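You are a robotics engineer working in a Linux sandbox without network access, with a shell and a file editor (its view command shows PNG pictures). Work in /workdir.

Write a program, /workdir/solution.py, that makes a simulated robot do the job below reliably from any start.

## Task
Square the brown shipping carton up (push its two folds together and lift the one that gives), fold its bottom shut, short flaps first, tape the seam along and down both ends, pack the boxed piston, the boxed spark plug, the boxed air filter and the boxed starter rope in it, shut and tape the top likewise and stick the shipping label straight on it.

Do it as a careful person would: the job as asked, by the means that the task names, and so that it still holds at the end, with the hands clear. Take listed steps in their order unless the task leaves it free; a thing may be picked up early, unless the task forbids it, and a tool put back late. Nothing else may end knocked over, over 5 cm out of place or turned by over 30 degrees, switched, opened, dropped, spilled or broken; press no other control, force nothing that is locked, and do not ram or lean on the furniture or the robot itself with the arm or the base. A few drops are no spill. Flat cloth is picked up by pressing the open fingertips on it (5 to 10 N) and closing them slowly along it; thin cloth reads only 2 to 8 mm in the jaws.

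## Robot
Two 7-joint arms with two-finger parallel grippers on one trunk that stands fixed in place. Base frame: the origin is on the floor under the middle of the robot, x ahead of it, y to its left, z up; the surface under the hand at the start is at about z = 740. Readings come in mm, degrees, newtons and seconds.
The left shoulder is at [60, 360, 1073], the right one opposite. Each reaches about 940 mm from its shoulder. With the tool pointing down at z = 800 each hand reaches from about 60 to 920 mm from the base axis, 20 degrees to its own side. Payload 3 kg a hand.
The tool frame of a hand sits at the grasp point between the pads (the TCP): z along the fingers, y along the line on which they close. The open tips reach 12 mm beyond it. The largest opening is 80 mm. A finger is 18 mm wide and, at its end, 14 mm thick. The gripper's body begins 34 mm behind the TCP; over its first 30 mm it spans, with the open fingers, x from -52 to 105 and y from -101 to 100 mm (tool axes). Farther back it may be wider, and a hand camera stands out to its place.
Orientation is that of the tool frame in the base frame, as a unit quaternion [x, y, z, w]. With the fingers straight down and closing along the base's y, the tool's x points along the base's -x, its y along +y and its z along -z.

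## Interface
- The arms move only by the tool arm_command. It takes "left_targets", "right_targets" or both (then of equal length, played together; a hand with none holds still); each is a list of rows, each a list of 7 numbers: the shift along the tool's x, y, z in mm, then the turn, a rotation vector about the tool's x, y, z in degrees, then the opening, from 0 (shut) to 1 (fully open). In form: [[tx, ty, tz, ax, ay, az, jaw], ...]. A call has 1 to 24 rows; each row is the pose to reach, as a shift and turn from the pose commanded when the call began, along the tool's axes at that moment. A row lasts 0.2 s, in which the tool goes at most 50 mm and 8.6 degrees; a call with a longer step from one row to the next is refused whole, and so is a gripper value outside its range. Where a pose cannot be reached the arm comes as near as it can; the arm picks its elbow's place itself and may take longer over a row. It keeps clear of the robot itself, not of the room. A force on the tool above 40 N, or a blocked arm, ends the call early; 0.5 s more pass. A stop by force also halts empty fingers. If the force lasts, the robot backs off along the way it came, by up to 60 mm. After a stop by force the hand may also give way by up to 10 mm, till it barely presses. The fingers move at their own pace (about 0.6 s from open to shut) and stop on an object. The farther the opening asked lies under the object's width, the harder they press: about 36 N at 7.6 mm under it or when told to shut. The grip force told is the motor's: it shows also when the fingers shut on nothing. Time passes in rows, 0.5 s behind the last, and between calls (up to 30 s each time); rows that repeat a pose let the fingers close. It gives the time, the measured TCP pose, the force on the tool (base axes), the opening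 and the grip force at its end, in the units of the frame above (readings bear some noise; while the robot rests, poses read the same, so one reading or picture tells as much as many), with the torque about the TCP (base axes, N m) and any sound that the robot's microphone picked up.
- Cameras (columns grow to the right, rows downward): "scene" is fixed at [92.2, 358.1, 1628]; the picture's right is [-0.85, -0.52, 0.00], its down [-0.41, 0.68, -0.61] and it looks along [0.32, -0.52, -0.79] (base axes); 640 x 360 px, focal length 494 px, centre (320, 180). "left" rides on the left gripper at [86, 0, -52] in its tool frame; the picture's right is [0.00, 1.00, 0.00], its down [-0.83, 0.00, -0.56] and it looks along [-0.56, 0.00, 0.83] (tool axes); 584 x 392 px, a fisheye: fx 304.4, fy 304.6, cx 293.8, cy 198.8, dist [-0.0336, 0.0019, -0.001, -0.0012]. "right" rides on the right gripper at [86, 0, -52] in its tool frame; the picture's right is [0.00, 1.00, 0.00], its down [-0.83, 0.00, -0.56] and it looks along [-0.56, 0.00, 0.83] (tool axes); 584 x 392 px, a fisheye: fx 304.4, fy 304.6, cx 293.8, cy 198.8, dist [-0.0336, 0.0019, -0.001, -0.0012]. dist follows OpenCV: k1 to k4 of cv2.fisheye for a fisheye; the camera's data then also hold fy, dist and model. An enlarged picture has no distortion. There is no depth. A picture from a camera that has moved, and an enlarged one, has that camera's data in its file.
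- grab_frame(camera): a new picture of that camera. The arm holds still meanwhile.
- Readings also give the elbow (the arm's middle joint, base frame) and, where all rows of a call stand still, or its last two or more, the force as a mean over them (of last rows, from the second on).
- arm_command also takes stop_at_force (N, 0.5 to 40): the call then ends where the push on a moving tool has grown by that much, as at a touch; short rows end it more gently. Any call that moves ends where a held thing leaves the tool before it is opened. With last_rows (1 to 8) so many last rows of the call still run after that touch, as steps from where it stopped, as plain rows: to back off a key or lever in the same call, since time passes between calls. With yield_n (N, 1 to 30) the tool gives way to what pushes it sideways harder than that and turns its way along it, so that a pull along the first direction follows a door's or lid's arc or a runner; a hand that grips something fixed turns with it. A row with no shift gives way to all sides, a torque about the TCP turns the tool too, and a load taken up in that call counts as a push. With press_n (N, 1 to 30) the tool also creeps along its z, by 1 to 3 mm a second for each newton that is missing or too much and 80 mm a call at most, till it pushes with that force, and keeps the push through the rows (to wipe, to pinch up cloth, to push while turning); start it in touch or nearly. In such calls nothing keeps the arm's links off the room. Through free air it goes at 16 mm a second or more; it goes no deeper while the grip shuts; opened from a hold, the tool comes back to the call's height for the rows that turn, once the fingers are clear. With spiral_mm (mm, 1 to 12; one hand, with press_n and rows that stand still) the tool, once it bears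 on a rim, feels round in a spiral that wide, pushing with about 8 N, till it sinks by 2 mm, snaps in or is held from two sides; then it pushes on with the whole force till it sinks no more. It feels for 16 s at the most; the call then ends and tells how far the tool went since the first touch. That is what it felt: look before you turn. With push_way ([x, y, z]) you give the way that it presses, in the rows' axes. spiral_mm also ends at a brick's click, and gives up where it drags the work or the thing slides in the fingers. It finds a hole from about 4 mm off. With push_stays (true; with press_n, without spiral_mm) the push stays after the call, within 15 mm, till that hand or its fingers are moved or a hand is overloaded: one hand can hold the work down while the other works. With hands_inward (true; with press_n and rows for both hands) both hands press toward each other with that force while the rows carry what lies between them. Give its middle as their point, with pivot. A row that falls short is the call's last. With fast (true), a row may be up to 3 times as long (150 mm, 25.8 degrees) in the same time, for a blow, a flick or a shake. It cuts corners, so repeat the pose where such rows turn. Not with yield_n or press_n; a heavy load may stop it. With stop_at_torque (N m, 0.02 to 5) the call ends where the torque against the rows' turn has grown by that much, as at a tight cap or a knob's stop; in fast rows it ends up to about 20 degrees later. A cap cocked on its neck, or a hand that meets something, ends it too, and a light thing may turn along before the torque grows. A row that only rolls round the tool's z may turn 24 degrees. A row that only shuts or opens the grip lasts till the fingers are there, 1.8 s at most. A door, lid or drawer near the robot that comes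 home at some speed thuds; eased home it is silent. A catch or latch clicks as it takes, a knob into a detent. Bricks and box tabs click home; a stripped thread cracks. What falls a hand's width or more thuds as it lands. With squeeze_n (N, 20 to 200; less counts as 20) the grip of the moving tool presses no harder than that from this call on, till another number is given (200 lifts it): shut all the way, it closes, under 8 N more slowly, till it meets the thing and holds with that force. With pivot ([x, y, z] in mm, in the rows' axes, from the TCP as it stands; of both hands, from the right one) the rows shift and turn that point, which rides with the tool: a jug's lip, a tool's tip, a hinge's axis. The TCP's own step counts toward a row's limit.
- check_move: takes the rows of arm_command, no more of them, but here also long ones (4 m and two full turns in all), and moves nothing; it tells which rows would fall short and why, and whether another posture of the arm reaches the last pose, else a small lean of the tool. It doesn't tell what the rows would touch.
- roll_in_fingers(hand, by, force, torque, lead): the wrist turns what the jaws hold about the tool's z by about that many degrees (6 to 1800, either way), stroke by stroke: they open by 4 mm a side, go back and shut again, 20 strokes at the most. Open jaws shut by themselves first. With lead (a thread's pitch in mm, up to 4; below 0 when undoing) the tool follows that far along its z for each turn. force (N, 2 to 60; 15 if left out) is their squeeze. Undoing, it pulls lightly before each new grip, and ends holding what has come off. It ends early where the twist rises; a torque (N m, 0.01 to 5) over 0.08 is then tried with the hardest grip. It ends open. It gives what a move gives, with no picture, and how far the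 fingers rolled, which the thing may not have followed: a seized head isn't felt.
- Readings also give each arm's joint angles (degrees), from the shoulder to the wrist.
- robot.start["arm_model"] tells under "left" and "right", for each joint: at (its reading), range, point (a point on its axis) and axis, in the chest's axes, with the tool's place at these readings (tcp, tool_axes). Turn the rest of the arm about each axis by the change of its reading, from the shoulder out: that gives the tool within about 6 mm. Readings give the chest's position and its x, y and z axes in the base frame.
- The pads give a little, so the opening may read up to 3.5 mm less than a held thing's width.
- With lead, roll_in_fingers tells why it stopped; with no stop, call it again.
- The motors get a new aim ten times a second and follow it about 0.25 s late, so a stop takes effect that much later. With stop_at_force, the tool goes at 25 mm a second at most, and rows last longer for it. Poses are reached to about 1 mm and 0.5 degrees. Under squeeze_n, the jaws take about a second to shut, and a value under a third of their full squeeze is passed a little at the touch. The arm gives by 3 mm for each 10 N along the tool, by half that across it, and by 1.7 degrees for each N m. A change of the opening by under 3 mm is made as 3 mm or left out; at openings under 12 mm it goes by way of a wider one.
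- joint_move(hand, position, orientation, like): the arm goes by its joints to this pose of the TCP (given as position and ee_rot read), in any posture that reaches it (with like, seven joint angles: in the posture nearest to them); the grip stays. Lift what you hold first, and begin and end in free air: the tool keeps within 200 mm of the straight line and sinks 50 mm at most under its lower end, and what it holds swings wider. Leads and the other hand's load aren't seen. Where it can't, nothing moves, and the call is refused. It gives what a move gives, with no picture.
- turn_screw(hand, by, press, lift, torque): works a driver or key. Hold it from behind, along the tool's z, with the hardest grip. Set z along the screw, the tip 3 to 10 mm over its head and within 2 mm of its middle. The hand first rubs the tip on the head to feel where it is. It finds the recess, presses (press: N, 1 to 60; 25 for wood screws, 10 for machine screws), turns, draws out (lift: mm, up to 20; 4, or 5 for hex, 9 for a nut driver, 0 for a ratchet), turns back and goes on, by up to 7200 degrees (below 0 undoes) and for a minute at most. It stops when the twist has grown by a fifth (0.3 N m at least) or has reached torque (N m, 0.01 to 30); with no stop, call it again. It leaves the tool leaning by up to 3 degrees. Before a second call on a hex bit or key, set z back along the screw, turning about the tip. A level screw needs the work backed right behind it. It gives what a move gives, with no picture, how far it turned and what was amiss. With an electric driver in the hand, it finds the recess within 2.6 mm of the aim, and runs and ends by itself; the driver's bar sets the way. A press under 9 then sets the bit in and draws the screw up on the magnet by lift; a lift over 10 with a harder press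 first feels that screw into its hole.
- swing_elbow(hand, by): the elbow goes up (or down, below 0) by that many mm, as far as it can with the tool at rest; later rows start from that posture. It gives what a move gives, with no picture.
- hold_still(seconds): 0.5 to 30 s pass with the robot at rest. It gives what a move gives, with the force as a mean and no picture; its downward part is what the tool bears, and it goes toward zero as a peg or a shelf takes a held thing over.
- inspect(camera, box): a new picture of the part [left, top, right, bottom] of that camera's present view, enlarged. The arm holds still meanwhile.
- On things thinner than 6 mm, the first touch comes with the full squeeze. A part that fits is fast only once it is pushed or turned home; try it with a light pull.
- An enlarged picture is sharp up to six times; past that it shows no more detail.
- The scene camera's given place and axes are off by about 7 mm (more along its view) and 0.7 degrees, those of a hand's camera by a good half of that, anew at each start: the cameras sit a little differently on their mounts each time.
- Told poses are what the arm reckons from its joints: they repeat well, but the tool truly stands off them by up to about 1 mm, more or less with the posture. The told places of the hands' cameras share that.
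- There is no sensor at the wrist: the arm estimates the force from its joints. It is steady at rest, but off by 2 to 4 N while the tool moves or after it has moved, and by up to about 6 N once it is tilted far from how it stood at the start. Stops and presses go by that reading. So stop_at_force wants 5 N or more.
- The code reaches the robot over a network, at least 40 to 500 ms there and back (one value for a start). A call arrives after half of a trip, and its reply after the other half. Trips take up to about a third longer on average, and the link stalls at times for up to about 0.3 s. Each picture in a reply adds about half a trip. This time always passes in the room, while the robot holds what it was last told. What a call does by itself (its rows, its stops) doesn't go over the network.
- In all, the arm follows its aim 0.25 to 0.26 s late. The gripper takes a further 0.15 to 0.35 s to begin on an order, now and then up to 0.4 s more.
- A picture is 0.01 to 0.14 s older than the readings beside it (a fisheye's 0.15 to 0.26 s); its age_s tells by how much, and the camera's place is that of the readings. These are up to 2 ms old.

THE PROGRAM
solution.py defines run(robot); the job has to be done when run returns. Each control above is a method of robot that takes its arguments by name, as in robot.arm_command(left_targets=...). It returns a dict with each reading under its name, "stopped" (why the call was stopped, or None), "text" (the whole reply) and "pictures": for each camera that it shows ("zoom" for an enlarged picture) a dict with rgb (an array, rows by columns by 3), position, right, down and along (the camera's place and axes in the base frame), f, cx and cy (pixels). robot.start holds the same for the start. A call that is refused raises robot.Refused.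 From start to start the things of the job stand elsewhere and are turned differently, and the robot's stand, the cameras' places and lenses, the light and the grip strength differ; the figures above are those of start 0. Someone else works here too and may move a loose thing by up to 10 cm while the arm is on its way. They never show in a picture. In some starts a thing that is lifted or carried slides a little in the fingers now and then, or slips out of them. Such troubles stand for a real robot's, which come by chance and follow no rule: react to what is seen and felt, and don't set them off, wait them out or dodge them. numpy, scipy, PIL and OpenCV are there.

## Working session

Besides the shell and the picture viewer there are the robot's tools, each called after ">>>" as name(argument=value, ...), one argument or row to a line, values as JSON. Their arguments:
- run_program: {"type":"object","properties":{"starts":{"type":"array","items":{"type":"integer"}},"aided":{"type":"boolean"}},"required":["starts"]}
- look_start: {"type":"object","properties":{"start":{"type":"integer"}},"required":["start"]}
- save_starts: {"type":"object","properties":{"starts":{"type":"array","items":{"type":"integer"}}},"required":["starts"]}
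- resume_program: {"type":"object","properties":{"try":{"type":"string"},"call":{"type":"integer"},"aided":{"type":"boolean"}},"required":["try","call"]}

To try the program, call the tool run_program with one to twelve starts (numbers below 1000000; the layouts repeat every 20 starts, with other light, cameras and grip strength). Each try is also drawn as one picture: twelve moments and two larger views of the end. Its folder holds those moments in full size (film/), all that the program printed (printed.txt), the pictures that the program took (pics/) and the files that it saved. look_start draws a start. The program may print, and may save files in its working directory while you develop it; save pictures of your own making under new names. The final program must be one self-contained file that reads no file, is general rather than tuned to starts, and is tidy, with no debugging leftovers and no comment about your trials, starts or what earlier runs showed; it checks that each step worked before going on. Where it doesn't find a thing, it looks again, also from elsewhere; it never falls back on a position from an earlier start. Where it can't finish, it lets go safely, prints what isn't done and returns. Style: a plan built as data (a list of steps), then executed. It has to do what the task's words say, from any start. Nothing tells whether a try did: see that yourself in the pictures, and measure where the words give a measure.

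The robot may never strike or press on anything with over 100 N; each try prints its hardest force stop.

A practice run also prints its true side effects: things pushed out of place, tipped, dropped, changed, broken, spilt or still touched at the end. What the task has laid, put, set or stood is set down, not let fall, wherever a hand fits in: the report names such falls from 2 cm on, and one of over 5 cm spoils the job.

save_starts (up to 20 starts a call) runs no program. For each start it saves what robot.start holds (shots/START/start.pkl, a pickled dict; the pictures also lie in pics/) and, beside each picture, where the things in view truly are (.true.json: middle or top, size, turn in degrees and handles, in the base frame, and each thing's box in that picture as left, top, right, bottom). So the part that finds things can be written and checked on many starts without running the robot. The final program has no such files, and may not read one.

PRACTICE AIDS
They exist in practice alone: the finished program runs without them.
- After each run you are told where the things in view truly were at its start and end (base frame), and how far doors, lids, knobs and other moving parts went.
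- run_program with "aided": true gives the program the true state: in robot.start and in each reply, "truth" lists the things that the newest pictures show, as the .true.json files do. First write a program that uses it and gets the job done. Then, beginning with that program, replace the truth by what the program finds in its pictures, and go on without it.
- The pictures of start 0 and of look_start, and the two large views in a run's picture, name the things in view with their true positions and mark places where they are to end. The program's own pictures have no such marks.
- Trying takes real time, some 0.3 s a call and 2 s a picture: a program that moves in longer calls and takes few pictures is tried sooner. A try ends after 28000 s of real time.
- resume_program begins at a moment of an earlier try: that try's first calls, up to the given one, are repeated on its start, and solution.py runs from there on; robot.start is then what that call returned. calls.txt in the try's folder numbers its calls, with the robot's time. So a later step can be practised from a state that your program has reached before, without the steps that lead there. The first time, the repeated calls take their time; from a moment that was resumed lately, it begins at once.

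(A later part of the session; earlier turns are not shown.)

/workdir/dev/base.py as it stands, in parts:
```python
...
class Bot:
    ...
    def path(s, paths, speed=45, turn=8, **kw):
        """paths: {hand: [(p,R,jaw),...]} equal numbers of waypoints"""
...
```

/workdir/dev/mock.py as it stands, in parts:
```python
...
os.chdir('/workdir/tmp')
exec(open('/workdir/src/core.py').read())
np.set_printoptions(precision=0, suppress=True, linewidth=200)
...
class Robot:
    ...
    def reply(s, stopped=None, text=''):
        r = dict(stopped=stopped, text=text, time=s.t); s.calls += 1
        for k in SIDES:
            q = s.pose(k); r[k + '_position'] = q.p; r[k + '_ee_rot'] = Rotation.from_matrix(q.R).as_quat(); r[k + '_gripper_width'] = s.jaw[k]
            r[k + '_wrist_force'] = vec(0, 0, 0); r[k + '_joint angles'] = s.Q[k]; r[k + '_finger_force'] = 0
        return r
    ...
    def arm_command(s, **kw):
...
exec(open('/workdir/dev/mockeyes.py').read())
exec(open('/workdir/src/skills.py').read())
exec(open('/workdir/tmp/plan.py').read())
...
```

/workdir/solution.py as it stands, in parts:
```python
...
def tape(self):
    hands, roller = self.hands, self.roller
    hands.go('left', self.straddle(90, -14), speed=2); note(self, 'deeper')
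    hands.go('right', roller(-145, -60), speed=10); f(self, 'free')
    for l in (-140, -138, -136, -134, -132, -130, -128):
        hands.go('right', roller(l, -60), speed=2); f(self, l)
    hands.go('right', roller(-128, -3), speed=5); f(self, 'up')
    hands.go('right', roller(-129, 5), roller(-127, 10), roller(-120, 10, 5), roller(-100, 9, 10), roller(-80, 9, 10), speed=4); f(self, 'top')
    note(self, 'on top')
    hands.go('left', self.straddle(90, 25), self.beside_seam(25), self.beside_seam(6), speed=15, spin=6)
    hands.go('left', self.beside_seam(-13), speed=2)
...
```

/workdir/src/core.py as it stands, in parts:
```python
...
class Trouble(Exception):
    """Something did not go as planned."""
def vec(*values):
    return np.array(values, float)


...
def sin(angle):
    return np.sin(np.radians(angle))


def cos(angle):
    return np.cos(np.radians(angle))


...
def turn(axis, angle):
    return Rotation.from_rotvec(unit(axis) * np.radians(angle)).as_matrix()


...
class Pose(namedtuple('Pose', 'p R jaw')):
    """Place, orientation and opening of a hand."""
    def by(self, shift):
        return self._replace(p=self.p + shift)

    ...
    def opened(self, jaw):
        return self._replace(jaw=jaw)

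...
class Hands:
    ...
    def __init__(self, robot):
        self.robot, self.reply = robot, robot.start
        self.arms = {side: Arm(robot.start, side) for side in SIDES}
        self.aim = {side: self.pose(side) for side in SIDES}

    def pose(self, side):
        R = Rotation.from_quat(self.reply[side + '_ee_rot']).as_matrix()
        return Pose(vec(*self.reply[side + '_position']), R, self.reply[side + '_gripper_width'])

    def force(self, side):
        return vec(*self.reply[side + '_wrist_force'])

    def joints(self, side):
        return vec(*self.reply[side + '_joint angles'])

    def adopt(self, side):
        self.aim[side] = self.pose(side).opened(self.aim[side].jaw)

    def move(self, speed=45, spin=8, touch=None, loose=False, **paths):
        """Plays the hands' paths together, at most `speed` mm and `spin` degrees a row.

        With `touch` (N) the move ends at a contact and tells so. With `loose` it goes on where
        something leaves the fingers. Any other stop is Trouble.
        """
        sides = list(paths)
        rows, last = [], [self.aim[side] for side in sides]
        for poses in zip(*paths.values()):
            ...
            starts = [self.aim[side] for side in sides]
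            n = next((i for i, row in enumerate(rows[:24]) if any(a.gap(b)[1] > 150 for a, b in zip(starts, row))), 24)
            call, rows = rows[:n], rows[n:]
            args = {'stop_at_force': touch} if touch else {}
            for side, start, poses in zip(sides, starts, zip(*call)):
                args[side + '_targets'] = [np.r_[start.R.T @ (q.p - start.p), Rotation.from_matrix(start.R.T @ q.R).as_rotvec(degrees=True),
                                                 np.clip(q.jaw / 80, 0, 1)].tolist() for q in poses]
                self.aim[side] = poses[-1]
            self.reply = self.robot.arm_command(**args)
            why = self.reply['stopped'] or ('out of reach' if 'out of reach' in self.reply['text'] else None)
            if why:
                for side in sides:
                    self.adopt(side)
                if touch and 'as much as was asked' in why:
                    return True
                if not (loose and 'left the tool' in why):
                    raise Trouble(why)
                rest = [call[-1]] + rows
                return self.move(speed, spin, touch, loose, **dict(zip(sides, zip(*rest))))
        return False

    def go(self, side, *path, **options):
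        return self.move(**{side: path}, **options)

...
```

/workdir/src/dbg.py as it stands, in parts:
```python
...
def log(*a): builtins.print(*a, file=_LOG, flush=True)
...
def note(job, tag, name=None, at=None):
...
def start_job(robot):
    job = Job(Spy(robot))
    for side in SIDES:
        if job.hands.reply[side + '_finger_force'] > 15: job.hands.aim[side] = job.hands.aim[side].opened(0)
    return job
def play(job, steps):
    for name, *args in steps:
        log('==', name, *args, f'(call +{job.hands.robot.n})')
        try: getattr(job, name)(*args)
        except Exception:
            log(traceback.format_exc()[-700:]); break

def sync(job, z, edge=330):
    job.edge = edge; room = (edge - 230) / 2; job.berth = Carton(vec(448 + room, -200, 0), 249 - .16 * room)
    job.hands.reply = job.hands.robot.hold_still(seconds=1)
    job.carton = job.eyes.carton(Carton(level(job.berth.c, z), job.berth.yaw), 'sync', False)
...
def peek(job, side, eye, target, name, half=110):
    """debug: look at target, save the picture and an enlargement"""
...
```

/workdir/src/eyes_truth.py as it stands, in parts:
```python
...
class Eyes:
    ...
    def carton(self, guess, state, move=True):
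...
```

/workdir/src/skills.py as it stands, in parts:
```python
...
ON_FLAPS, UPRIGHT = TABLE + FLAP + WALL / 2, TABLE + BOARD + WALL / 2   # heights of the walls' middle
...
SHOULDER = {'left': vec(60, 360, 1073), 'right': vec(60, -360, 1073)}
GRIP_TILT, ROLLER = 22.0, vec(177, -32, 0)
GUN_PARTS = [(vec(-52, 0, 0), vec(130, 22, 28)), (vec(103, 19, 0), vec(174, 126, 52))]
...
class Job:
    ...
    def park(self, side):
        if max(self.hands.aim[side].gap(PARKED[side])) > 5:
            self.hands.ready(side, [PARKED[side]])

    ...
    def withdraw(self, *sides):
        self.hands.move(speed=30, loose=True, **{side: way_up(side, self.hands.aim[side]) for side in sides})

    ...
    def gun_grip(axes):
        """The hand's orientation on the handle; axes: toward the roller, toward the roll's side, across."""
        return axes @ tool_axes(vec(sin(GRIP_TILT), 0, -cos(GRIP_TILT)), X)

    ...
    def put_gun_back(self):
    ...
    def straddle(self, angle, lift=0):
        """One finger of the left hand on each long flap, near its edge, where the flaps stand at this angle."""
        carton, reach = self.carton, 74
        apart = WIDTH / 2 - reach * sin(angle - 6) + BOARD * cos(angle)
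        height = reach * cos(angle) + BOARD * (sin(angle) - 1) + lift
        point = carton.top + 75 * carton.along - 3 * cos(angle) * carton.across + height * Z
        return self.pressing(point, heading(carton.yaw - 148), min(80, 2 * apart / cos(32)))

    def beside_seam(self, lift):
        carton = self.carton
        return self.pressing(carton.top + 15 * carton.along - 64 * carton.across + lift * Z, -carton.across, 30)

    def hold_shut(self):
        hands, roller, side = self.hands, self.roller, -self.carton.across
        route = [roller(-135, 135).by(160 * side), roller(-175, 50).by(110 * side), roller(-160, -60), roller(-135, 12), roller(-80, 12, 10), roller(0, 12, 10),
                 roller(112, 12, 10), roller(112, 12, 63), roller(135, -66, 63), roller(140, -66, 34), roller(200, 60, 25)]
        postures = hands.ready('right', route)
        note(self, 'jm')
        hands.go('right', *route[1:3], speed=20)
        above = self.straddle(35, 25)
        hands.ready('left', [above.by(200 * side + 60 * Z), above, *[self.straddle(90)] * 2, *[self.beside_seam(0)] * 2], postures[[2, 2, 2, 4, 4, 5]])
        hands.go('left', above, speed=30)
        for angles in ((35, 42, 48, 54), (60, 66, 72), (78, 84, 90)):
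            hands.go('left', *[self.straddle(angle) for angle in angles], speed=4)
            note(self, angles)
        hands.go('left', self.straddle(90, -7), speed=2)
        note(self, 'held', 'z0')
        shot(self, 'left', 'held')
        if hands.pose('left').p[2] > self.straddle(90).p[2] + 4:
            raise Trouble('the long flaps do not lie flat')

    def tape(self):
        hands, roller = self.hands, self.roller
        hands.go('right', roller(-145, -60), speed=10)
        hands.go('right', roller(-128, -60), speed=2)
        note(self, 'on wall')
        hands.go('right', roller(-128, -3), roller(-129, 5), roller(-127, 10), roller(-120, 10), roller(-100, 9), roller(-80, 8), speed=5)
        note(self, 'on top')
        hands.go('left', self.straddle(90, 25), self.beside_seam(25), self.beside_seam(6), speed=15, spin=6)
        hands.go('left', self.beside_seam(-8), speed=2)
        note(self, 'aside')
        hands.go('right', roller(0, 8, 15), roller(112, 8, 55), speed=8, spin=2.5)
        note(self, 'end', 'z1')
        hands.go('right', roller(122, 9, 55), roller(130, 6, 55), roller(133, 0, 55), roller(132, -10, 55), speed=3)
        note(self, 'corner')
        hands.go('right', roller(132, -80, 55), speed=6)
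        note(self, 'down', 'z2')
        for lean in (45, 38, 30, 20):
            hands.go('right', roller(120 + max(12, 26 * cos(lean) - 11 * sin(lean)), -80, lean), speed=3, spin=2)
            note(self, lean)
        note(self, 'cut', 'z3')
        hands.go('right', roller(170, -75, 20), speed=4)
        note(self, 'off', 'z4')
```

```bash
cd /workdir && dev/lg 90 200; dev/mv 2 1 z1 z2 z3 far_z
```

```text
runs/040_start3
   saw sync off [-6.5  5. ] 10.0 [410.0, -166.0, 876.0] -109 90 bb=43 fb=37 rb=88 rw=89
== hold_shut (call +2)
   jm right [ -36.   37.   85.   95.   28.  103. -104.]
[254] jm | r d[0. 0. 0.] F[ 1.8  0.5 -0.1] w21.8 | [410.0, -166.0, 876.0] -109 90 bb=43 fb=37 lb=87 lw=89 rb=88
[266] (35, 42, 48, 54) | l d[-0.1  0.4  1.3] F[-1.7  0.1  3.1] w75.8 | r d[-2.1 -1.1 -1.3] F[ 1.9 -0.6 -1.3] w21.8 | [409.0, -166.0, 876.0] -109 90 bb=52 fb=50 lb=88 lw=89 rb=88 rw=89
[268] (60, 66, 72) | l d[-0.5 -0.3  3.5] F[-1.8 -0.2  4.8] w42.9 | r d[-2.1 -1.1 -1.2] F[ 2.  -0.6 -1.3] w21.8 | [412.0, -164.0, 876.0] -108 90 bb=69 fb=66 lb=89 lw=88 rb=89 rw=88
[270] (78, 84, 90) | l d[-0.3 -0.5  5. ] F[-0.9 -4.2  8.6] w26.6 | r d[-2.2 -1.1 -1.2] F[ 2.  -0.7 -1.3] w21.8 | [412.0, -164.0, 876.0] -108 90 bb=85 fb=84 lb=90 lw=88 rb=90 rw=88
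[272] held | l d[-0.5 -0.6  4.8] F[-1.7 -1.3  9.7] w26.6 | r d[-2.2 -1.1 -1.2] F[ 2.  -0.7 -1.3] w21.8 | [411.0, -164.0, 876.0] -108 90 bb=90 fb=90 lb=90 lw=88 rb=90 rw=88
== resync (call +18)
   saw sync off [1.5 1.8] 1.0 [411.0, -164.0, 876.0] -108 90 bb=90 fb=90 lb=90 lw=88 rw=88
== tape (call +19)
[275] deeper | l d[-0.9 -2.3 11.5] F[-2.  -5.5 17.3] w26.6 | r d[-2.3 -1.1 -1.2] F[ 1.9 -0.8 -1.3] w21.8 | [414.0, -165.0, 876.0] -108 90 bb=90 fb=90 lb=90 lw=88 rw=88
   free: Ft -2.0 Fz -1.2 dt 2.0 dz -0.4 w 21.8 T -0.21
   -140: Ft -2.7 Fz -2.0 dt 1.9 dz -0.6 w 21.8 T -0.09
   -138: Ft -3.8 Fz -2.0 dt 1.3 dz -0.4 w 21.8 T 0.19
   -136: Ft -4.4 Fz -2.6 dt 0.7 dz -0.8 w 21.8 T 0.35
   -134: Ft -6.5 Fz -2.7 dt 0.6 dz -0.6 w 21.8 T 0.54
   -132: Ft -7.2 Fz -1.9 dt -0.3 dz -0.8 w 21.8 T 0.63
   -130: Ft -7.6 Fz -1.6 dt -0.1 dz -1.1 w 22.2 T 0.78
   -128: Ft -6.7 Fz -1.8 dt -0.1 dz -0.5 w 22.2 T 0.87
   > heard: rip, rip
   up: Ft -7.9 Fz -4.4 dt 0.1 dz -1.3 w 22.2 T 0.84
   > heard: rip, rip, rip
   top: Ft -5.0 Fz 6.6 dt 0.7 dz 2.4 w 21.8 T -0.15
[292] on top | l d[-0.8 -2.3 11.5] F[-1.9 -6.  17.5] w27.0 | r d[-1.9 -0.2  2.4] F[3.4 4.2 6.6] w21.8 | [414.0, -165.0, 876.0] -108 90 bb=90 fb=90 lb=90 lw=88 rw=88
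[299] aside | l d[ 0.4  0.2 10.6] F[ 1.4 -0.3 20.4] w30.3 | r d[-1.4 -0.3  2.4] F[2.6 3.4 7.6] w21.8 | [413.0, -164.0, 876.0] -108 90 bb=90 fb=90 lb=90 lw=88 rw=88
   > heard: rip, rip, rip
   mid: Ft -3.3 Fz 5.1 dt 0.7 dz 2.6 w 21.8 T -0.18
   > heard: rip
   end: Ft -2.7 Fz 5.3 dt 1.0 dz 2.4 w 21.8 T -0.10
   25: Ft -2.2 Fz 6.2 dt 1.3 dz 2.9 w 21.8 T -0.01
   40: Ft -3.7 Fz 4.8 dt 0.7 dz 3.1 w 21.8 T 0.24
   52: Ft -3.1 Fz 2.6 dt 1.4 dz 2.6 w 21.8 T 0.29
   63: Ft -4.4 Fz 2.9 dt 1.7 dz 2.9 w 21.8 T 0.40
[312] end | l d[ 0.5 -0.1 10.6] F[ 1.   0.1 20.9] w30.3 | r d[-3.4 -0.7  2.9] F[1.6 4.1 2.9] w21.8 | [413.0, -165.0, 876.0] -108 90 bb=90 fb=90 lb=90 lw=88 rw=88
   (124, 7.5): Ft -0.7 Fz 1.1 dt 2.6 dz 2.9 w 21.8 T -0.01
   (132, 6): Ft -4.6 Fz -2.6 dt 2.1 dz 2.1 w 21.8 T -0.49
   (138, 0): Ft -3.9 Fz -2.4 dt 2.1 dz 2.2 w 21.8 T -0.39
   (141, -8): Ft -2.7 Fz -1.4 dt 1.7 dz 2.4 w 21.8 T -0.45
   (141, -14): Ft -2.8 Fz -1.4 dt 1.7 dz 2.5 w 21.8 T -0.50
   (139, -14): Ft -2.2 Fz -1.9 dt 2.0 dz 2.1 w 21.8 T -0.52
   (137, -14): Ft -1.2 Fz -2.4 dt 2.0 dz 1.9 w 21.8 T -0.44
   (135, -14): Ft -0.5 Fz -2.6 dt 1.7 dz 1.6 w 21.8 T -0.41
   -22: Ft -2.3 Fz -0.8 dt 1.7 dz 1.9 w 21.8 T -0.47
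   -30: Ft -1.8 Fz -1.1 dt 1.6 dz 2.0 w 21.8 T -0.45
   -45: Ft 0.9 Fz -1.1 dt 1.2 dz 1.9 w 21.8 T -0.43
   -66: Ft -1.4 Fz -2.1 dt 1.9 dz 2.5 w 21.8 T -0.37
[327] down | l d[ 0.5 -0.2 10.6] F[ 1.  -0.4 20.7] w30.3 | r d[-4.3 -0.6  2.5] F[ 2.7  0.6 -2.1] w21.8 | [413.0, -165.0, 876.0] -108 90 bb=90 fb=90 lb=90 lw=88 rw=88
   55: Ft 1.4 Fz -3.2 dt 2.1 dz 1.7 w 21.8 T -0.44
   50: Ft -0.2 Fz -3.4 dt 2.0 dz 2.2 w 21.8 T -0.39
   46: Ft 0.3 Fz -2.6 dt 2.1 dz 1.6 w 21.8 T -0.51
   42: Ft 0.0 Fz -3.4 dt 1.9 dz 2.1 w 21.8 T -0.44
   > heard: snap
   38: Ft 1.6 Fz -2.3 dt 1.9 dz 2.2 w 21.8 T -0.39
   34: Ft 6.6 Fz 1.7 dt 3.9 dz 2.4 w 21.8 T -0.69
[338] cut | l d[ 0.7 -0.3 10.6] F[ 1.5 -0.7 20.2] w30.3 | r d[-3.9 -2.8  2.4] F[-1.5 -6.5  1.7] w21.8 | [413.0, -165.0, 876.0] -108 90 bb=90 fb=90 lb=90 lw=88 rb=90 rw=88
   145: Ft -3.5 Fz -2.4 dt 1.6 dz 2.0 w 21.8 T -0.41
   160: Ft -4.2 Fz -2.6 dt 1.5 dz 2.1 w 21.8 T -0.44
   190: Ft -2.3 Fz -2.7 dt 1.4 dz 2.1 w 21.8 T -0.24
   off: Ft -2.7 Fz -3.5 dt 0.9 dz 2.8 w 21.8 T -0.29
[346] off | l d[ 0.4 -0.  10.7] F[ 0.5  0.  20.4] w30.3 | r d[-2.5 -0.1  2.8] F[ 1.2  2.4 -3.5] w21.8 | [413.0, -165.0, 876.0] -108 90 bb=90 fb=90 lb=90 lw=88 rb=90 rw=88
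   jm left [ 11. -33.  -2. 142.  -1.  71.  10.]
[363] gun down | r d[-5.4 -1.9  2.7] F[2.9 0.9 2.3] w21.8 | [411.0, -164.0, 876.0] -108 90 bb=90 fb=90 rb=90 rw=88
   peek far 28.901113723486304
   jm right [-50. -12.  -0. 144.  65. 112.  42.]
```

View /workdir/tmp/a.png

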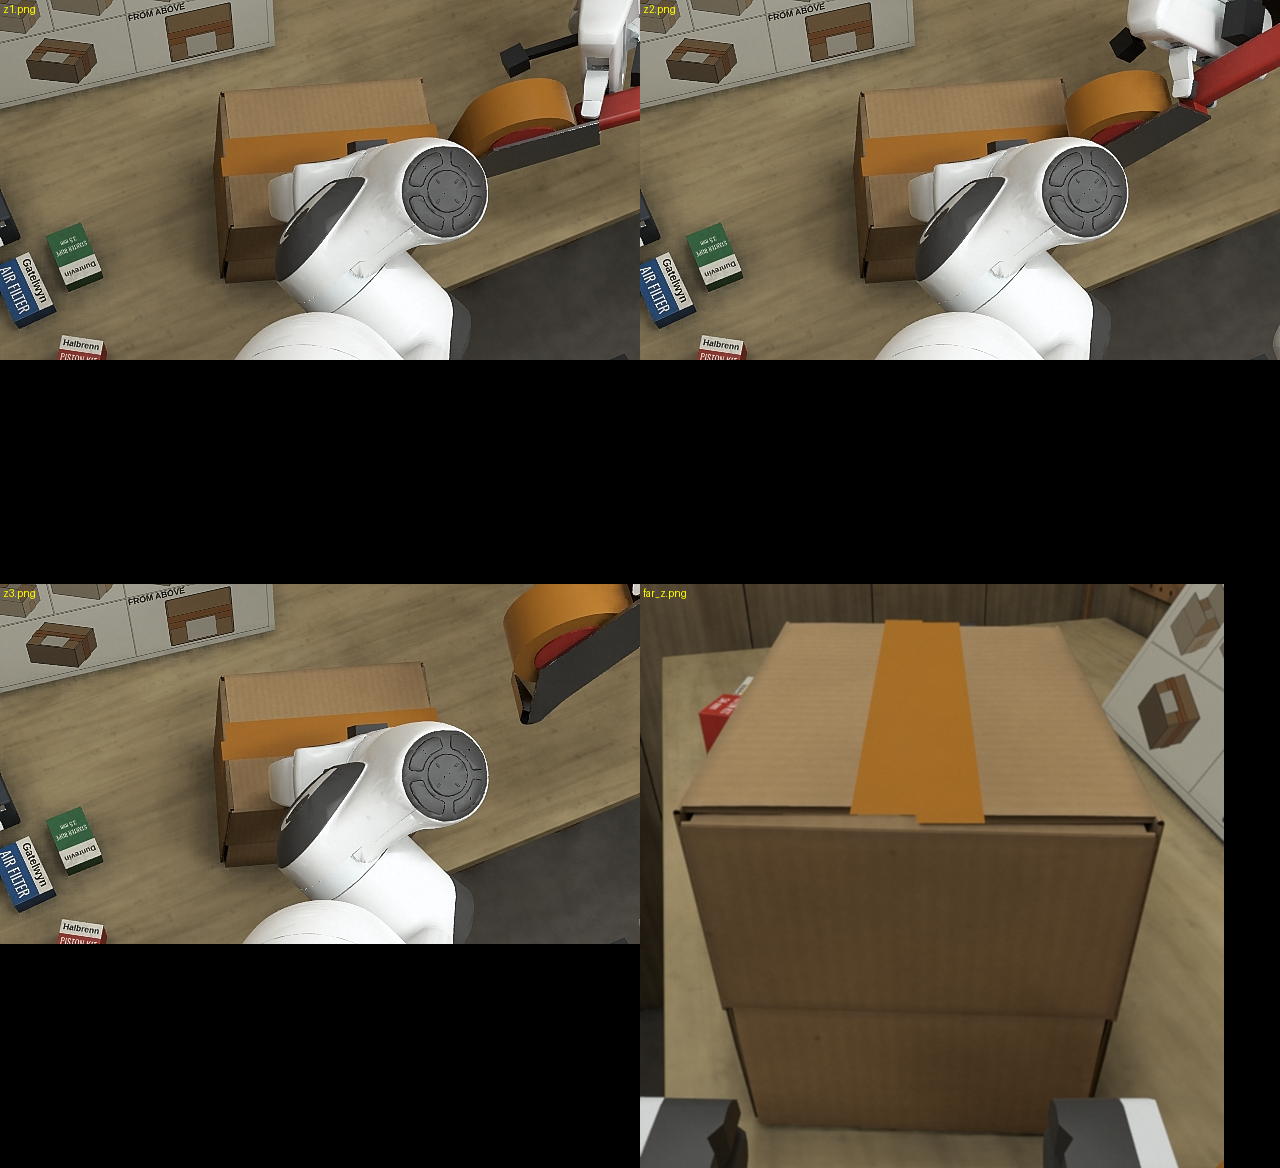

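```bash
cd /workdir
python3 - <<'EOF'
s=open('src/core.py').read()
s=s.replace("""                self.adopt(side)
                if self.reply['stopped']:
                    raise Trouble(self.reply['stopped'])
""","""                self.aim[side] = path[0].opened(self.aim[side].jaw)
                if self.reply['stopped']:
                    self.adopt(side)
                    raise Trouble(self.reply['stopped'])
""")
s=s.replace("""    def move(self, speed""","""    def trim(self, *sides):
        \"\"\"In free air: takes up the small drift between where the hands were sent and where they are.\"\"\"
        for side in sides:
            self.aim[side] = self.aim[side]._replace(p=self.pose(side).p)

    def move(self, speed""")
s=s.replace("""    def joints(self, side):""","""    def wrench(self, side):
        return np.array([self.reply[side + '_wrist_force'], self.reply[side + '_torque']])

    def joints(self, side):""")
s=s.replace("""        self.robot, self.reply = robot, robot.start
""","""        self.robot, self.reply, self.heard = robot, robot.start, []
""")
s=s.replace("""            self.reply = self.robot.arm_command(**args)
""","""            self.reply = self.robot.arm_command(**args)
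            self.heard += [line for line in self.reply['text'].splitlines() if 'heard' in line]
""")
open('src/core.py','w').write(s)
s=open('src/skills.py').read()
i=s.index('    def tape(self):')
s=s[:i]+'''    def bear(self, pose, normal, force, unloaded):
        """Eases the roller onto a face till it bears on it with this force; returns the shift that took."""
        hands = self.hands
        lever = np.cross(pose.R @ self.gun_grip(np.eye(3)).T @ ROLLER, normal) / 1000
        compliance = .35 + 35 * lever @ lever
        shift = 0
        for _ in range(12):
            hands.go('right', pose.by(-shift * normal), speed=3)
            push, torque = hands.wrench('right') - unloaded
            missing = force - (push @ normal + 350 * torque @ lever) / (1 + 350 * lever @ lever)
            log('   bear', round(shift, 1), round(force - missing, 1), round(push @ normal, 1))
            if abs(missing) < force / 6:
                return -shift * normal
            shift += np.clip(missing * compliance, -3, 3)
        raise Trouble('the roller does not meet the carton')

    def tape(self):
        hands, roller, t = self.hands, self.roller, self.carton.along
        hands.go('right', roller(-150, -LEG), speed=10)
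        hands.trim('right')
        unloaded = hands.wrench('right')
        off = self.bear(roller(-142, -LEG), -t, 4.5, unloaded) - 6.5 * t
        hands.go('right', *[roller(*at).by(off) for at in ((-135.5, -3), (-136.5, 5), (-134.5, 10))], speed=5)
        hands.go('right', roller(-120, 10, 5), roller(-100, 9, 10), speed=4)
        off = self.bear(roller(-80, 9, 10), Z, 9, unloaded)
        note(self, 'on top')
        hands.go('left', self.straddle(90, 25), self.beside_seam(25), self.beside_seam(6), speed=15, spin=6)
        hands.go('left', self.beside_seam(-13), speed=2)
        note(self, 'aside')
        hands.go('right', roller(112, 9, 10).by(off), speed=8)
        hands.go('right', *[roller(112, 9 - lean / 40, lean).by(off) for lean in (25, 40, 52, 63)], speed=8, spin=2.5)
        hands.go('right', *[roller(l, h, 63).by(off) for l, h in ((124, 7), (134, 5), (142, -1), (145, -9))], speed=3)
        hands.trim('right')
        off = self.bear(roller(138, -10, 63), t, 5.5, hands.wrench('right'))
        hands.heard = []
        hands.go('right', roller(138, -LEG, 63).by(off), speed=4)
        note(self, 'down')
        for lean in (50, 44, 40, 36, 32):
            hands.go('right', roller(126 + max(12, 26 * cos(lean) - 11 * sin(lean)), -LEG, lean).by(off), speed=3, spin=2)
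            note(self, lean)
            if 'snap' in ''.join(hands.heard):
                break
        else:
            raise Trouble('the tape is not cut')
        hands.go('right', roller(165, -LEG, lean), speed=5)
        hands.go('right', roller(200, 60, 25), speed=15)
        note(self, 'off')
        self.withdraw('left')
'''
s=s.replace("GRIP_TILT, ROLLER = 22.0, vec(177, -32, 0)","GRIP_TILT, ROLLER, LEG = 22.0, vec(177, -32, 0), 60.0")
s=s.replace("hands.go('left', self.straddle(90, -7), speed=2)","hands.go('left', self.straddle(90, -14), speed=2)")
s=s.replace("""        hands.go('left', above, speed=30)
""","""        hands.go('left', above, speed=30)
        hands.trim('left')
""")
open('src/skills.py','w').write(s)
EOF
cat > tmp/r.py <<'EOF'
def resync(job): job.carton = job.eyes.carton(job.carton, 'sync', False)
Job.resync = resync
def after(self):
    self.park('left')
    c = vec(544, -456, 769) + turn(Z, 2) @ vec(-37.1, -16.9, 0)
    self.gun_rest = Pose(c, self.gun_grip(turn(Z, 2)), 0)
    self.put_gun_back()
    k = self.carton; t = k.along
    peek(self, 'right', k.top + 330 * t + 120 * Z, k.top + 123 * t - 30 * Z, 'far', 80)
Job.after = after
def run(robot):
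    job = start_job(robot); sync(job, ON_FLAPS)
    play(job, [('hold_shut',), ('resync',), ('tape',), ('after',), ('turn_upright',)])
    note(job, 'end', 'z9')
EOF
src/mk eyes_truth.py tmp/r.py
```

```text
ok
```

>>> resume_program(
  try="031_start3",
  call=136,
  aided=true,
)

```text
start 3: the program ran to its end; ended at 405 s after 85 calls; force stops 0; side effects: none; picture: runs/041_start3/film.png
truly, at the start (base frame, mm): brown shipping carton middle [505.0, -54.0, 742.0], turned -82.0 degrees; boxed piston middle [410.0, 161.0, 768.0], turned -121.0 degrees; brown shipping carton inside top [461.0, -61.0, 828.0], turned -82.0 degrees; boxed spark plug middle [430.0, 283.0, 753.0], turned 68.0 degrees; boxed air filter middle [533.0, 198.0, 757.0], turned -176.0 degrees; boxed starter rope middle [553.0, 120.0, 755.0], turned 91.0 degrees; shipping label middle [633.0, 239.0, 815.0], turned -87.0 degrees; brown shipping carton back top flap middle [623.0, -209.0, 752.0], turned to 0.0 degrees (shut 90.0, open 0.0); brown shipping carton back wall middle [530.0, -222.0, 752.0], turned to 178.0 degrees (shut 90.0, open 0.0); label feeder middle [659.0, 240.0, 777.0], turned -87.0 degrees; brown shipping carton front top flap middle [598.0, -41.0, 742.0], turned to 0.0 degrees (shut 90.0, open 0.0); brown shipping carton back bottom flap middle [437.0, -236.0, 752.0], turned to 0.0 degrees (shut 90.0, open 0.0); brown shipping carton left top flap middle [589.0, -7.0, 749.0], turned to 0.0 degrees (shut 90.0, open 0.0); brown shipping carton left wall middle [500.0, -19.0, 749.0], turned to 2.0 degrees (shut 90.0, open 0.0); brown shipping carton front bottom flap middle [413.0, -68.0, 742.0], turned to 0.0 degrees (shut 90.0, open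 0.0); brown shipping carton left bottom flap middle [411.0, -32.0, 749.0], turned to 0.0 degrees (shut 90.0, open 0.0)
truly, at the end (base frame, mm): brown shipping carton middle [573.0, -241.0, 792.0], turned -120.0 degrees; boxed piston middle [410.0, 161.0, 768.0], turned -121.0 degrees; brown shipping carton inside top [498.0, -197.0, 748.0], turned -120.0 degrees; boxed spark plug middle [430.0, 283.0, 753.0], turned 68.0 degrees; shipping label middle [633.0, 239.0, 815.0], turned -87.0 degrees; brown shipping carton right top flap middle [435.0, -305.0, 882.0], turned to 0.0 degrees (shut 90.0, open 0.0); brown shipping carton left top flap middle [558.0, -95.0, 882.0], turned to -0.0 degrees (shut 90.0, open 0.0); brown shipping carton front top flap middle [573.0, -241.0, 886.0], turned to 0.5 degrees (shut 90.0, open 0.0); brown shipping carton back top flap middle [421.0, -159.0, 886.0], turned to 1.1 degrees (shut 90.0, open 0.0); brown shipping carton right wall middle [435.0, -305.0, 792.0], turned to 87.9 degrees (shut 90.0, open 0.0); brown shipping carton left wall middle [558.0, -95.0, 792.0], turned to 87.9 degrees (shut 90.0, open 0.0); red tape gun middle [544.0, -455.0, 769.0], turned 2.0 degrees; brown shipping carton right bottom flap middle [456.0, -267.0, 746.0], turned to 89.9 degrees (shut 90.0, open 0.0); brown shipping carton back wall middle [420.0, -159.0, 792.0], turned to 92.1 degrees (shut 90.0, open 0.0); label feeder middle [659.0, 240.0, 777.0], turned -87.0 degrees; brown shipping carton left bottom flap middle [538.0, -133.0, 746.0], turned to 89.9 degrees (shut 90.0, open 0.0)
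truly, parts that move: brown shipping carton back top flap turns from 90 (shut) to 0 (open) degrees: 0 at the start, 0 to 2 on the way, 1.1 at the end; brown shipping carton back wall turns from 90 (shut) to 0 (open) degrees: 178 at the start, 90.6 to 178 on the way, 92.1 at the end; brown shipping carton front top flap turns from 90 (shut) to 0 (open) degrees: 0 at the start, -0.4 to 1.6 on the way, 0.5 at the end; brown shipping carton back bottom flap turns from 90 (shut) to 0 (open) degrees: 0 at the start, 0 to 90.3 on the way, 90 at the end; brown shipping carton left top flap turns from 90 (shut) to 0 (open) degrees: 0 at the start, 0 to 0 on the way, -0 at the end; brown shipping carton left wall turns from 90 (shut) to 0 (open) degrees: 2 at the start, 2 to 89.4 on the way, 87.9 at the end; brown shipping carton front bottom flap turns from 90 (shut) to 0 (open) degrees: 0 at the start, 0 to 90.3 on the way, 90.2 at the end; brown shipping carton left bottom flap turns from 90 (shut) to 0 (open) degrees: 0 at the start, 0 to 90.1 on the way, 89.9 at the end
```

```bash
cd /workdir && dev/lg 90 200; dev/mv 2 1 far_z z9
```

```text
runs/041_start3
   saw sync off [-6.5  5. ] 10.0 [410.0, -166.0, 876.0] -109 90 bb=43 fb=37 rb=88 rw=89
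== hold_shut (call +2)
   jm right [ -36.   37.   85.   95.   28.  104. -104.]
[254] jm | r d[0.2 0.2 0.4] F[0.9 0.6 0.2] w21.8 | [410.0, -166.0, 876.0] -109 90 bb=43 fb=37 lb=87 lw=89 rb=88
[267] (35, 42, 48, 54) | l d[-0.5  0.7  1.1] F[-1.6 -0.8  2.6] w75.8 | r d[-0.6  0.1  0.1] F[ 1.4 -0.8 -2.3] w21.8 | [410.0, -167.0, 876.0] -109 90 bb=52 fb=49 lb=88 lw=89 rb=88 rw=89
[269] (60, 66, 72) | l d[0.5 0.6 2.9] F[-2.4 -1.6  3.1] w42.9 | r d[-0.7  0.1  0.1] F[ 1.5 -0.7 -2.3] w21.8 | [413.0, -165.0, 876.0] -108 90 bb=69 fb=66 lb=89 lw=88 rb=89 rw=88
[271] (78, 84, 90) | l d[0.3 0.7 4.6] F[-0.1 -1.4  7.1] w26.6 | r d[-0.7  0.1  0.1] F[ 1.5 -0.7 -2.3] w21.8 | [412.0, -164.0, 876.0] -108 90 bb=85 fb=84 lb=90 lw=88 rb=90 rw=88
[273] held | l d[ 1.   0.5 11.4] F[-0.2  0.  16.7] w26.6 | r d[-0.9  0.2  0.2] F[ 1.5 -0.7 -2.3] w21.8 | [413.0, -164.0, 876.0] -108 90 bb=90 fb=90 lb=90 lw=88 rb=90 rw=88
== resync (call +18)
   saw sync off [3.5 1.2] 1.0 [413.0, -164.0, 876.0] -108 90 bb=90 fb=90 lb=90 lw=88 rw=88
== tape (call +19)
   bear 0 -0.5 0.7
   bear 3.0 -0.3 1.1
   bear 6.0 0.6 1.7
   bear 9.0 2.5 3.5
   bear 11.9 4.1 5.1
   > heard: rip, rip
   > heard: rip, rip
   > heard: rip
   bear 0 11.1 11.1
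   bear -0.7 11.2 11.2
   bear -1.5 8.9 8.9
[292] on top | l d[ 1.1  0.4 11.3] F[ 0.7 -0.3 16.5] w26.6 | r d[-0.3 -0.7  0.8] F[1.6 3.6 6.7] w21.8 | [413.0, -165.0, 876.0] -108 90 bb=90 fb=90 lb=90 lw=88 rw=88
[298] aside | l d[ 0.5  0.2 10.7] F[-1.9  1.2 21.3] w30.3 | r d[ 0.  -0.8  0.8] F[2.6 2.3 6.6] w21.8 | [414.0, -165.0, 876.0] -108 90 bb=90 fb=90 lb=90 lw=88 rw=88
   > heard: rip, rip, rip
   bear 0 0.2 1.6
   > heard: rip
   bear 3.0 3.5 7.0
   bear 4.5 4.3 9.9
   bear 5.4 4.7 10.0
   > heard: rip
[320] down | l d[ 2.5  2.1 10.5] F[ 1.7  5.4 21.3] w30.3 | r d[ 0.2  0.1 -0.2] F[ 0.7 -0.9 -2.2] w21.8 | [416.0, -163.0, 876.0] -107 90 bb=90 fb=90 lb=90 lw=88 rw=88
[324] 50 | l d[ 2.5  2.  10.5] F[ 0.5  5.8 22.5] w30.7 | r d[-0.5  0.6  0.5] F[ 1.  -3.3 -2.6] w21.8 | [416.0, -163.0, 876.0] -107 90 bb=90 fb=90 lb=90 lw=88 rw=88
[326] 44 | l d[ 2.5  1.9 10.5] F[ 0.8  6.2 22.6] w30.7 | r d[0.  0.4 0.8] F[-0.1 -1.5 -2.5] w21.8 | [416.0, -163.0, 876.0] -107 90 bb=90 fb=90 lb=90 lw=88 rw=88
   > heard: snap
[328] 40 | l d[ 2.3  1.9 10.5] F[ 0.1  5.4 22.2] w30.7 | r d[-1.  -0.1  0.2] F[ 0.6 -1.8 -3.6] w21.8 | [416.0, -163.0, 876.0] -107 90 bb=90 fb=90 lb=90 lw=88 rw=88
[333] off | l d[ 2.2  1.7 10.5] F[ 1.1  4.2 21.4] w30.7 | r d[0.1 0.3 0.2] F[ 1.3  1.3 -2.6] w21.8 | [416.0, -163.0, 876.0] -107 90 bb=90 fb=90 lb=90 lw=88 rw=88
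== after (call +53)
   jm left [ 11. -33.  -2. 142.  -1.  71.  10.]
[350] gun down | r d[0. 0. 0.] F[0.3 0.1 0.8] w21.8 | [413.0, -163.0, 876.0] -107 90 bb=90 fb=90 rb=90 rw=88
   peek far 29.19415463703936
   jm right [-49. -11.  -2. 144.  65. 112.  42.]
== turn_upright (call +67)
   saw shut off [0.  2.5] 1.0 [413.0, -163.0, 876.0] -107 90 bb=90 fb=90 lb=90 lw=88 rb=90 rw=88
[383] clasped | l d[1.3 5.7 1.2] F[ 1.5 14.8  0.3] w36.6 | r d[ 0.2 -6.5  0.5] F[ -0.3 -10.4  -0.7] w36.3 | [414.0, -164.0, 877.0] -106 90 bb=90 fb=90 lb=90 lw=88 rb=90 rw=88
[398] set down | l d[4.8 6.  5.6] F[ 7.3 12.5  7.1] w36.3 | r d[-1.8 -4.   1.3] F[-2.3 -4.7  5.3] w35.9 | [575.0, -239.0, 792.0] -120 90 bb=90 fb=90 lb=90 lw=88 rb=90 rw=88
[404] end | [573.0, -241.0, 792.0] -120 90 lw=88 rb=90 rw=88
```

View /workdir/tmp/a.png

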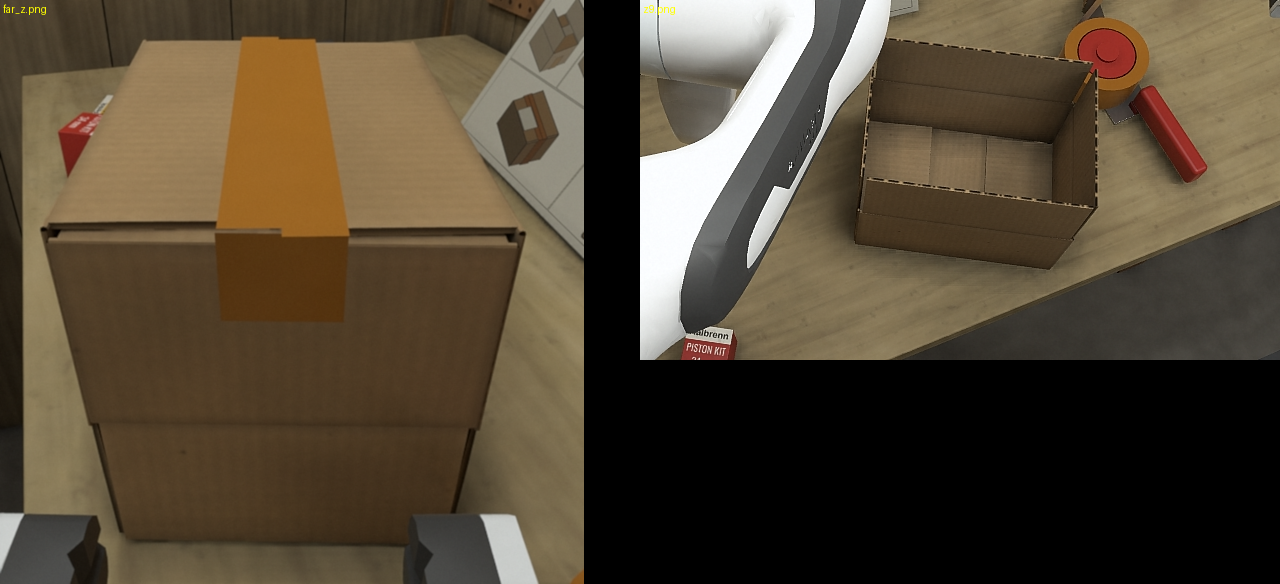

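```bash
cd /workdir && sed -n 158,195p runs/041_start3/calls.txt | tr '\n' ';'
```

```text
158 277.6 s arm_command;159 278.6 s arm_command;160 279.5 s arm_command;161 280.4 s arm_command;162 284.2 s arm_command;163 288.0 s arm_command;164 290.1 s arm_command;165 290.9 s arm_command;166 291.9 s arm_command;167 292.1 s grab_frame;168 295.8 s arm_command;169 298.4 s arm_command;170 298.6 s grab_frame;171 304.1 s arm_command;172 309.3 s arm_command;173 313.2 s arm_command;174 314.4 s arm_command;175 315.4 s arm_command;176 316.3 s arm_command;177 317.1 s arm_command;178 320.3 s arm_command;179 320.5 s grab_frame;180 324.0 s arm_command;181 324.1 s grab_frame;182 326.3 s arm_command;183 326.4 s grab_frame;184 327.9 s arm_command;185 328.0 s grab_frame;186 330.1 s arm_command;187 332.8 s arm_command;188 332.9 s grab_frame;189 335.5 s arm_command;190 338.8 s joint_move;191 340.2 s arm_command;192 343.4 s arm_command;193 347.5 s arm_command;194 349.7 s arm_command;195 349.9 s grab_frame;
```

```bash
cd /workdir && cat > tmp/r.py <<'EOF'
def f(job, tag):
    h = job.hands; k = job.carton; t = k.along; F = h.force('right'); P = h.pose('right')
    r = P.p + P.R @ job.gun_grip(np.eye(3)).T @ ROLLER - k.top
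    log(f"   {tag}: roller l {r @ t:.1f} h {r[2]:.1f} w {r @ k.across:.1f} | Ft {F @ t:.1f} Fz {F[2]:.1f} Fw {F @ k.across:.1f} T {vec(*h.reply['right_torque']) @ k.across:.2f} jaw {h.reply['right_gripper_width']} left Ft {h.force('left') @ t:.1f}")
def test(self):
    hands, roller = self.hands, self.roller
    f(self, 'free')
    for l, h in ((142, -10), (140, -10), (138, -10), (136, -10), (134, -10), (134, -16), (134, -22), (134, -28), (133, -34), (132, -40), (132, -48), (132, -56), (132, -64), (132, -72)):
        hands.go('right', roller(l, h, 63), speed=3); f(self, (l, h))
    for lean in (52, 46, 43, 40, 37):
        hands.go('right', roller(120 + max(12, 26 * cos(lean) - 11 * sin(lean)), -72, lean), speed=3, spin=2); f(self, lean)
        if 'snap' in ''.join(hands.heard): break
    hands.go('right', roller(165, -72, lean), speed=5)
    hands.go('right', roller(200, 60, 25), speed=15)
    self.withdraw('left')
def after(self):
    self.park('left')
    c = vec(544, -456, 769) + turn(Z, 2) @ vec(-37.1, -16.9, 0)
    self.gun_rest = Pose(c, self.gun_grip(turn(Z, 2)), 0)
    self.put_gun_back()
    k = self.carton; t = k.along
    peek(self, 'right', k.top + 330 * t + 120 * Z, k.top + 123 * t - 30 * Z, 'far', 80)
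    self.park('right')
    peek(self, 'left', k.top - 330 * t + 120 * Z, k.top - 123 * t - 30 * Z, 'near', 80)
Job.after = after; Job.test = test
def run(robot):
    job = start_job(robot); sync(job, ON_FLAPS)
    play(job, [('test',), ('after',)])
EOF
src/mk eyes_truth.py tmp/r.py
```

```text
ok
```

>>> resume_program(
  try="041_start3",
  call=173,
  aided=true,
)

```text
start 3: the program ran to its end; ended at 390 s after 44 calls; force stops 0; side effects: none; picture: runs/042_start3/film.png
truly, at the start (base frame, mm): brown shipping carton middle [505.0, -54.0, 742.0], turned -82.0 degrees; boxed piston middle [410.0, 161.0, 768.0], turned -121.0 degrees; brown shipping carton inside top [461.0, -61.0, 828.0], turned -82.0 degrees; boxed spark plug middle [430.0, 283.0, 753.0], turned 68.0 degrees; boxed air filter middle [533.0, 198.0, 757.0], turned -176.0 degrees; boxed starter rope middle [553.0, 120.0, 755.0], turned 91.0 degrees; shipping label middle [633.0, 239.0, 815.0], turned -87.0 degrees; brown shipping carton back top flap middle [623.0, -209.0, 752.0], turned to 0.0 degrees (shut 90.0, open 0.0); brown shipping carton back wall middle [530.0, -222.0, 752.0], turned to 178.0 degrees (shut 90.0, open 0.0); label feeder middle [659.0, 240.0, 777.0], turned -87.0 degrees; brown shipping carton front top flap middle [598.0, -41.0, 742.0], turned to 0.0 degrees (shut 90.0, open 0.0); brown shipping carton back bottom flap middle [437.0, -236.0, 752.0], turned to 0.0 degrees (shut 90.0, open 0.0); brown shipping carton left top flap middle [589.0, -7.0, 749.0], turned to 0.0 degrees (shut 90.0, open 0.0); brown shipping carton left wall middle [500.0, -19.0, 749.0], turned to 2.0 degrees (shut 90.0, open 0.0); brown shipping carton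 front bottom flap middle [413.0, -68.0, 742.0], turned to 0.0 degrees (shut 90.0, open 0.0); brown shipping carton left bottom flap middle [411.0, -32.0, 749.0], turned to 0.0 degrees (shut 90.0, open 0.0)
truly, at the end (base frame, mm): brown shipping carton middle [412.0, -163.0, 876.0], turned -107.0 degrees; boxed piston middle [410.0, 161.0, 768.0], turned -121.0 degrees; brown shipping carton inside top [495.0, -188.0, 921.0], turned -107.0 degrees; boxed spark plug middle [430.0, 283.0, 753.0], turned 68.0 degrees; boxed air filter middle [533.0, 198.0, 757.0], turned -176.0 degrees; boxed starter rope middle [553.0, 120.0, 755.0], turned 91.0 degrees; shipping label middle [633.0, 239.0, 815.0], turned -87.0 degrees; brown shipping carton left bottom flap middle [516.0, -116.0, 923.0], turned to 90.0 degrees (shut 90.0, open 0.0); brown shipping carton left wall middle [530.0, -75.0, 876.0], turned to 87.9 degrees (shut 90.0, open 0.0); brown shipping carton right bottom flap middle [473.0, -267.0, 923.0], turned to 90.0 degrees (shut 90.0, open 0.0); brown shipping carton right wall middle [459.0, -308.0, 876.0], turned to 87.9 degrees (shut 90.0, open 0.0); brown shipping carton front bottom flap middle [454.0, -176.0, 927.0], turned to 90.3 degrees (shut 90.0, open 0.0); brown shipping carton back bottom flap middle [535.0, -207.0, 927.0], turned to 90.0 degrees (shut 90.0, open 0.0); brown shipping carton left top flap middle [530.0, -75.0, 787.0], turned to -0.0 degrees (shut 90.0, open 0.0); brown shipping carton back wall middle [577.0, -219.0, 876.0], turned to 92.1 degrees (shut 90.0, open 0.0); red tape gun middle [546.0, -453.0, 769.0], turned 2.0 degrees
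truly, parts that move: brown shipping carton back top flap turns from 90 (shut) to 0 (open) degrees: 0 at the start, 0 to 1.5 on the way, 0.9 at the end; brown shipping carton back wall turns from 90 (shut) to 0 (open) degrees: 178 at the start, 90.6 to 178 on the way, 92.1 at the end; brown shipping carton front top flap turns from 90 (shut) to 0 (open) degrees: 0 at the start, -0.1 to 1.7 on the way, 1.7 at the end; brown shipping carton back bottom flap turns from 90 (shut) to 0 (open) degrees: 0 at the start, 0 to 90.3 on the way, 90 at the end; brown shipping carton left top flap turns from 90 (shut) to 0 (open) degrees: 0 at the start, 0 to 0 on the way, -0 at the end; brown shipping carton left wall turns from 90 (shut) to 0 (open) degrees: 2 at the start, 2 to 89.4 on the way, 87.9 at the end; brown shipping carton front bottom flap turns from 90 (shut) to 0 (open) degrees: 0 at the start, 0 to 90.3 on the way, 90.3 at the end; brown shipping carton left bottom flap turns from 90 (shut) to 0 (open) degrees: 0 at the start, 0 to 90.1 on the way, 90 at the end
```

```bash
cd /workdir && dev/lg 90 200; dev/mv 2 1 far_z near_z
```

```text
runs/042_start3
   saw sync off [-2.   5.6] 11.0 [414.0, -165.0, 876.0] -108 90 bb=90 fb=90 lb=90 lw=88 rb=90 rw=88
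== test (call +2)
   free: roller l 145.3 h -8.1 w -0.6 | Ft -1.2 Fz -2.3 Fw 1.2 T -0.44 jaw 21.8 left Ft 0.1
   (142, -10): roller l 140.7 h -8.8 w -0.7 | Ft 0.5 Fz -2.7 Fw 1.3 T -0.41 jaw 21.8 left Ft -0.5
   (140, -10): roller l 138.7 h -8.8 w -0.3 | Ft 0.5 Fz -2.6 Fw 1.3 T -0.37 jaw 21.8 left Ft -0.1
   (138, -10): roller l 137.5 h -8.2 w -0.4 | Ft 0.7 Fz -2.6 Fw 1.2 T -0.34 jaw 21.8 left Ft 0.1
   (136, -10): roller l 136.9 h -9.9 w -0.6 | Ft 3.4 Fz -2.2 Fw 1.0 T -0.62 jaw 21.8 left Ft -0.2
   > heard: rip
   (134, -10): roller l 136.6 h -10.2 w -0.1 | Ft 6.6 Fz 0.6 Fw 0.0 T -0.73 jaw 21.8 left Ft -0.0
   (134, -16): roller l 136.3 h -10.8 w 0.6 | Ft 12.8 Fz 9.9 Fw -0.2 T -0.21 jaw 21.8 left Ft -0.6
   (134, -22): roller l 135.7 h -12.2 w 1.1 | Ft 17.4 Fz 15.3 Fw 0.2 T 0.49 jaw 21.8 left Ft -2.9
   > heard: rip
   (134, -28): roller l 134.8 h -27.6 w 0.3 | Ft 2.6 Fz 0.1 Fw 1.6 T -0.72 jaw 21.8 left Ft -3.4
   (133, -34): roller l 134.3 h -33.4 w 0.6 | Ft 3.7 Fz 0.7 Fw 1.6 T -0.86 jaw 21.8 left Ft -3.7
   > heard: rip
   (132, -40): roller l 134.6 h -40.5 w 0.7 | Ft 6.6 Fz 0.9 Fw 2.4 T -0.83 jaw 21.8 left Ft -3.6
   (132, -48): roller l 134.5 h -48.3 w 0.7 | Ft 6.4 Fz 0.8 Fw 1.7 T -0.69 jaw 21.8 left Ft -3.7
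   (132, -56): roller l 134.6 h -56.5 w 0.9 | Ft 6.0 Fz 0.0 Fw 0.8 T -0.91 jaw 21.8 left Ft -3.5
   (132, -64): roller l 134.7 h -65.3 w 1.1 | Ft 5.7 Fz 1.5 Fw 1.4 T -0.95 jaw 21.8 left Ft -3.5
   (132, -72): roller l 134.6 h -72.3 w 1.0 | Ft 6.5 Fz 1.4 Fw 1.8 T -0.87 jaw 21.8 left Ft -3.6
   52: roller l 134.3 h -73.3 w 0.7 | Ft 4.3 Fz -2.1 Fw 1.5 T -0.95 jaw 21.8 left Ft -3.0
   46: roller l 134.5 h -73.2 w 0.8 | Ft 2.5 Fz -3.2 Fw 1.2 T -0.83 jaw 21.8 left Ft -2.9
   43: roller l 134.1 h -72.1 w 0.4 | Ft 6.6 Fz -1.2 Fw -0.7 T -0.79 jaw 21.8 left Ft -3.2
   40: roller l 137.3 h -71.1 w 1.1 | Ft 12.4 Fz 3.3 Fw -0.1 T -0.79 jaw 21.8 left Ft -3.5
   37: roller l 139.9 h -70.5 w 1.0 | Ft 15.6 Fz 5.7 Fw 0.9 T -1.03 jaw 22.2 left Ft -3.4
   > heard: snap
== after (call +24)
   jm left [ 11. -33.  -2. 142.  -1.  71.  10.]
[361] gun down | r d[0. 0. 0.] F[-1.   1.5 -1.1] w21.8 | [412.0, -163.0, 876.0] -107 90 bb=90 fb=90 rb=90 rw=88
   peek far 29.445139558002808
   jm right [-47. -11.  -4. 143.  65. 111.  43.]
   peek near 38.946667825705376
```

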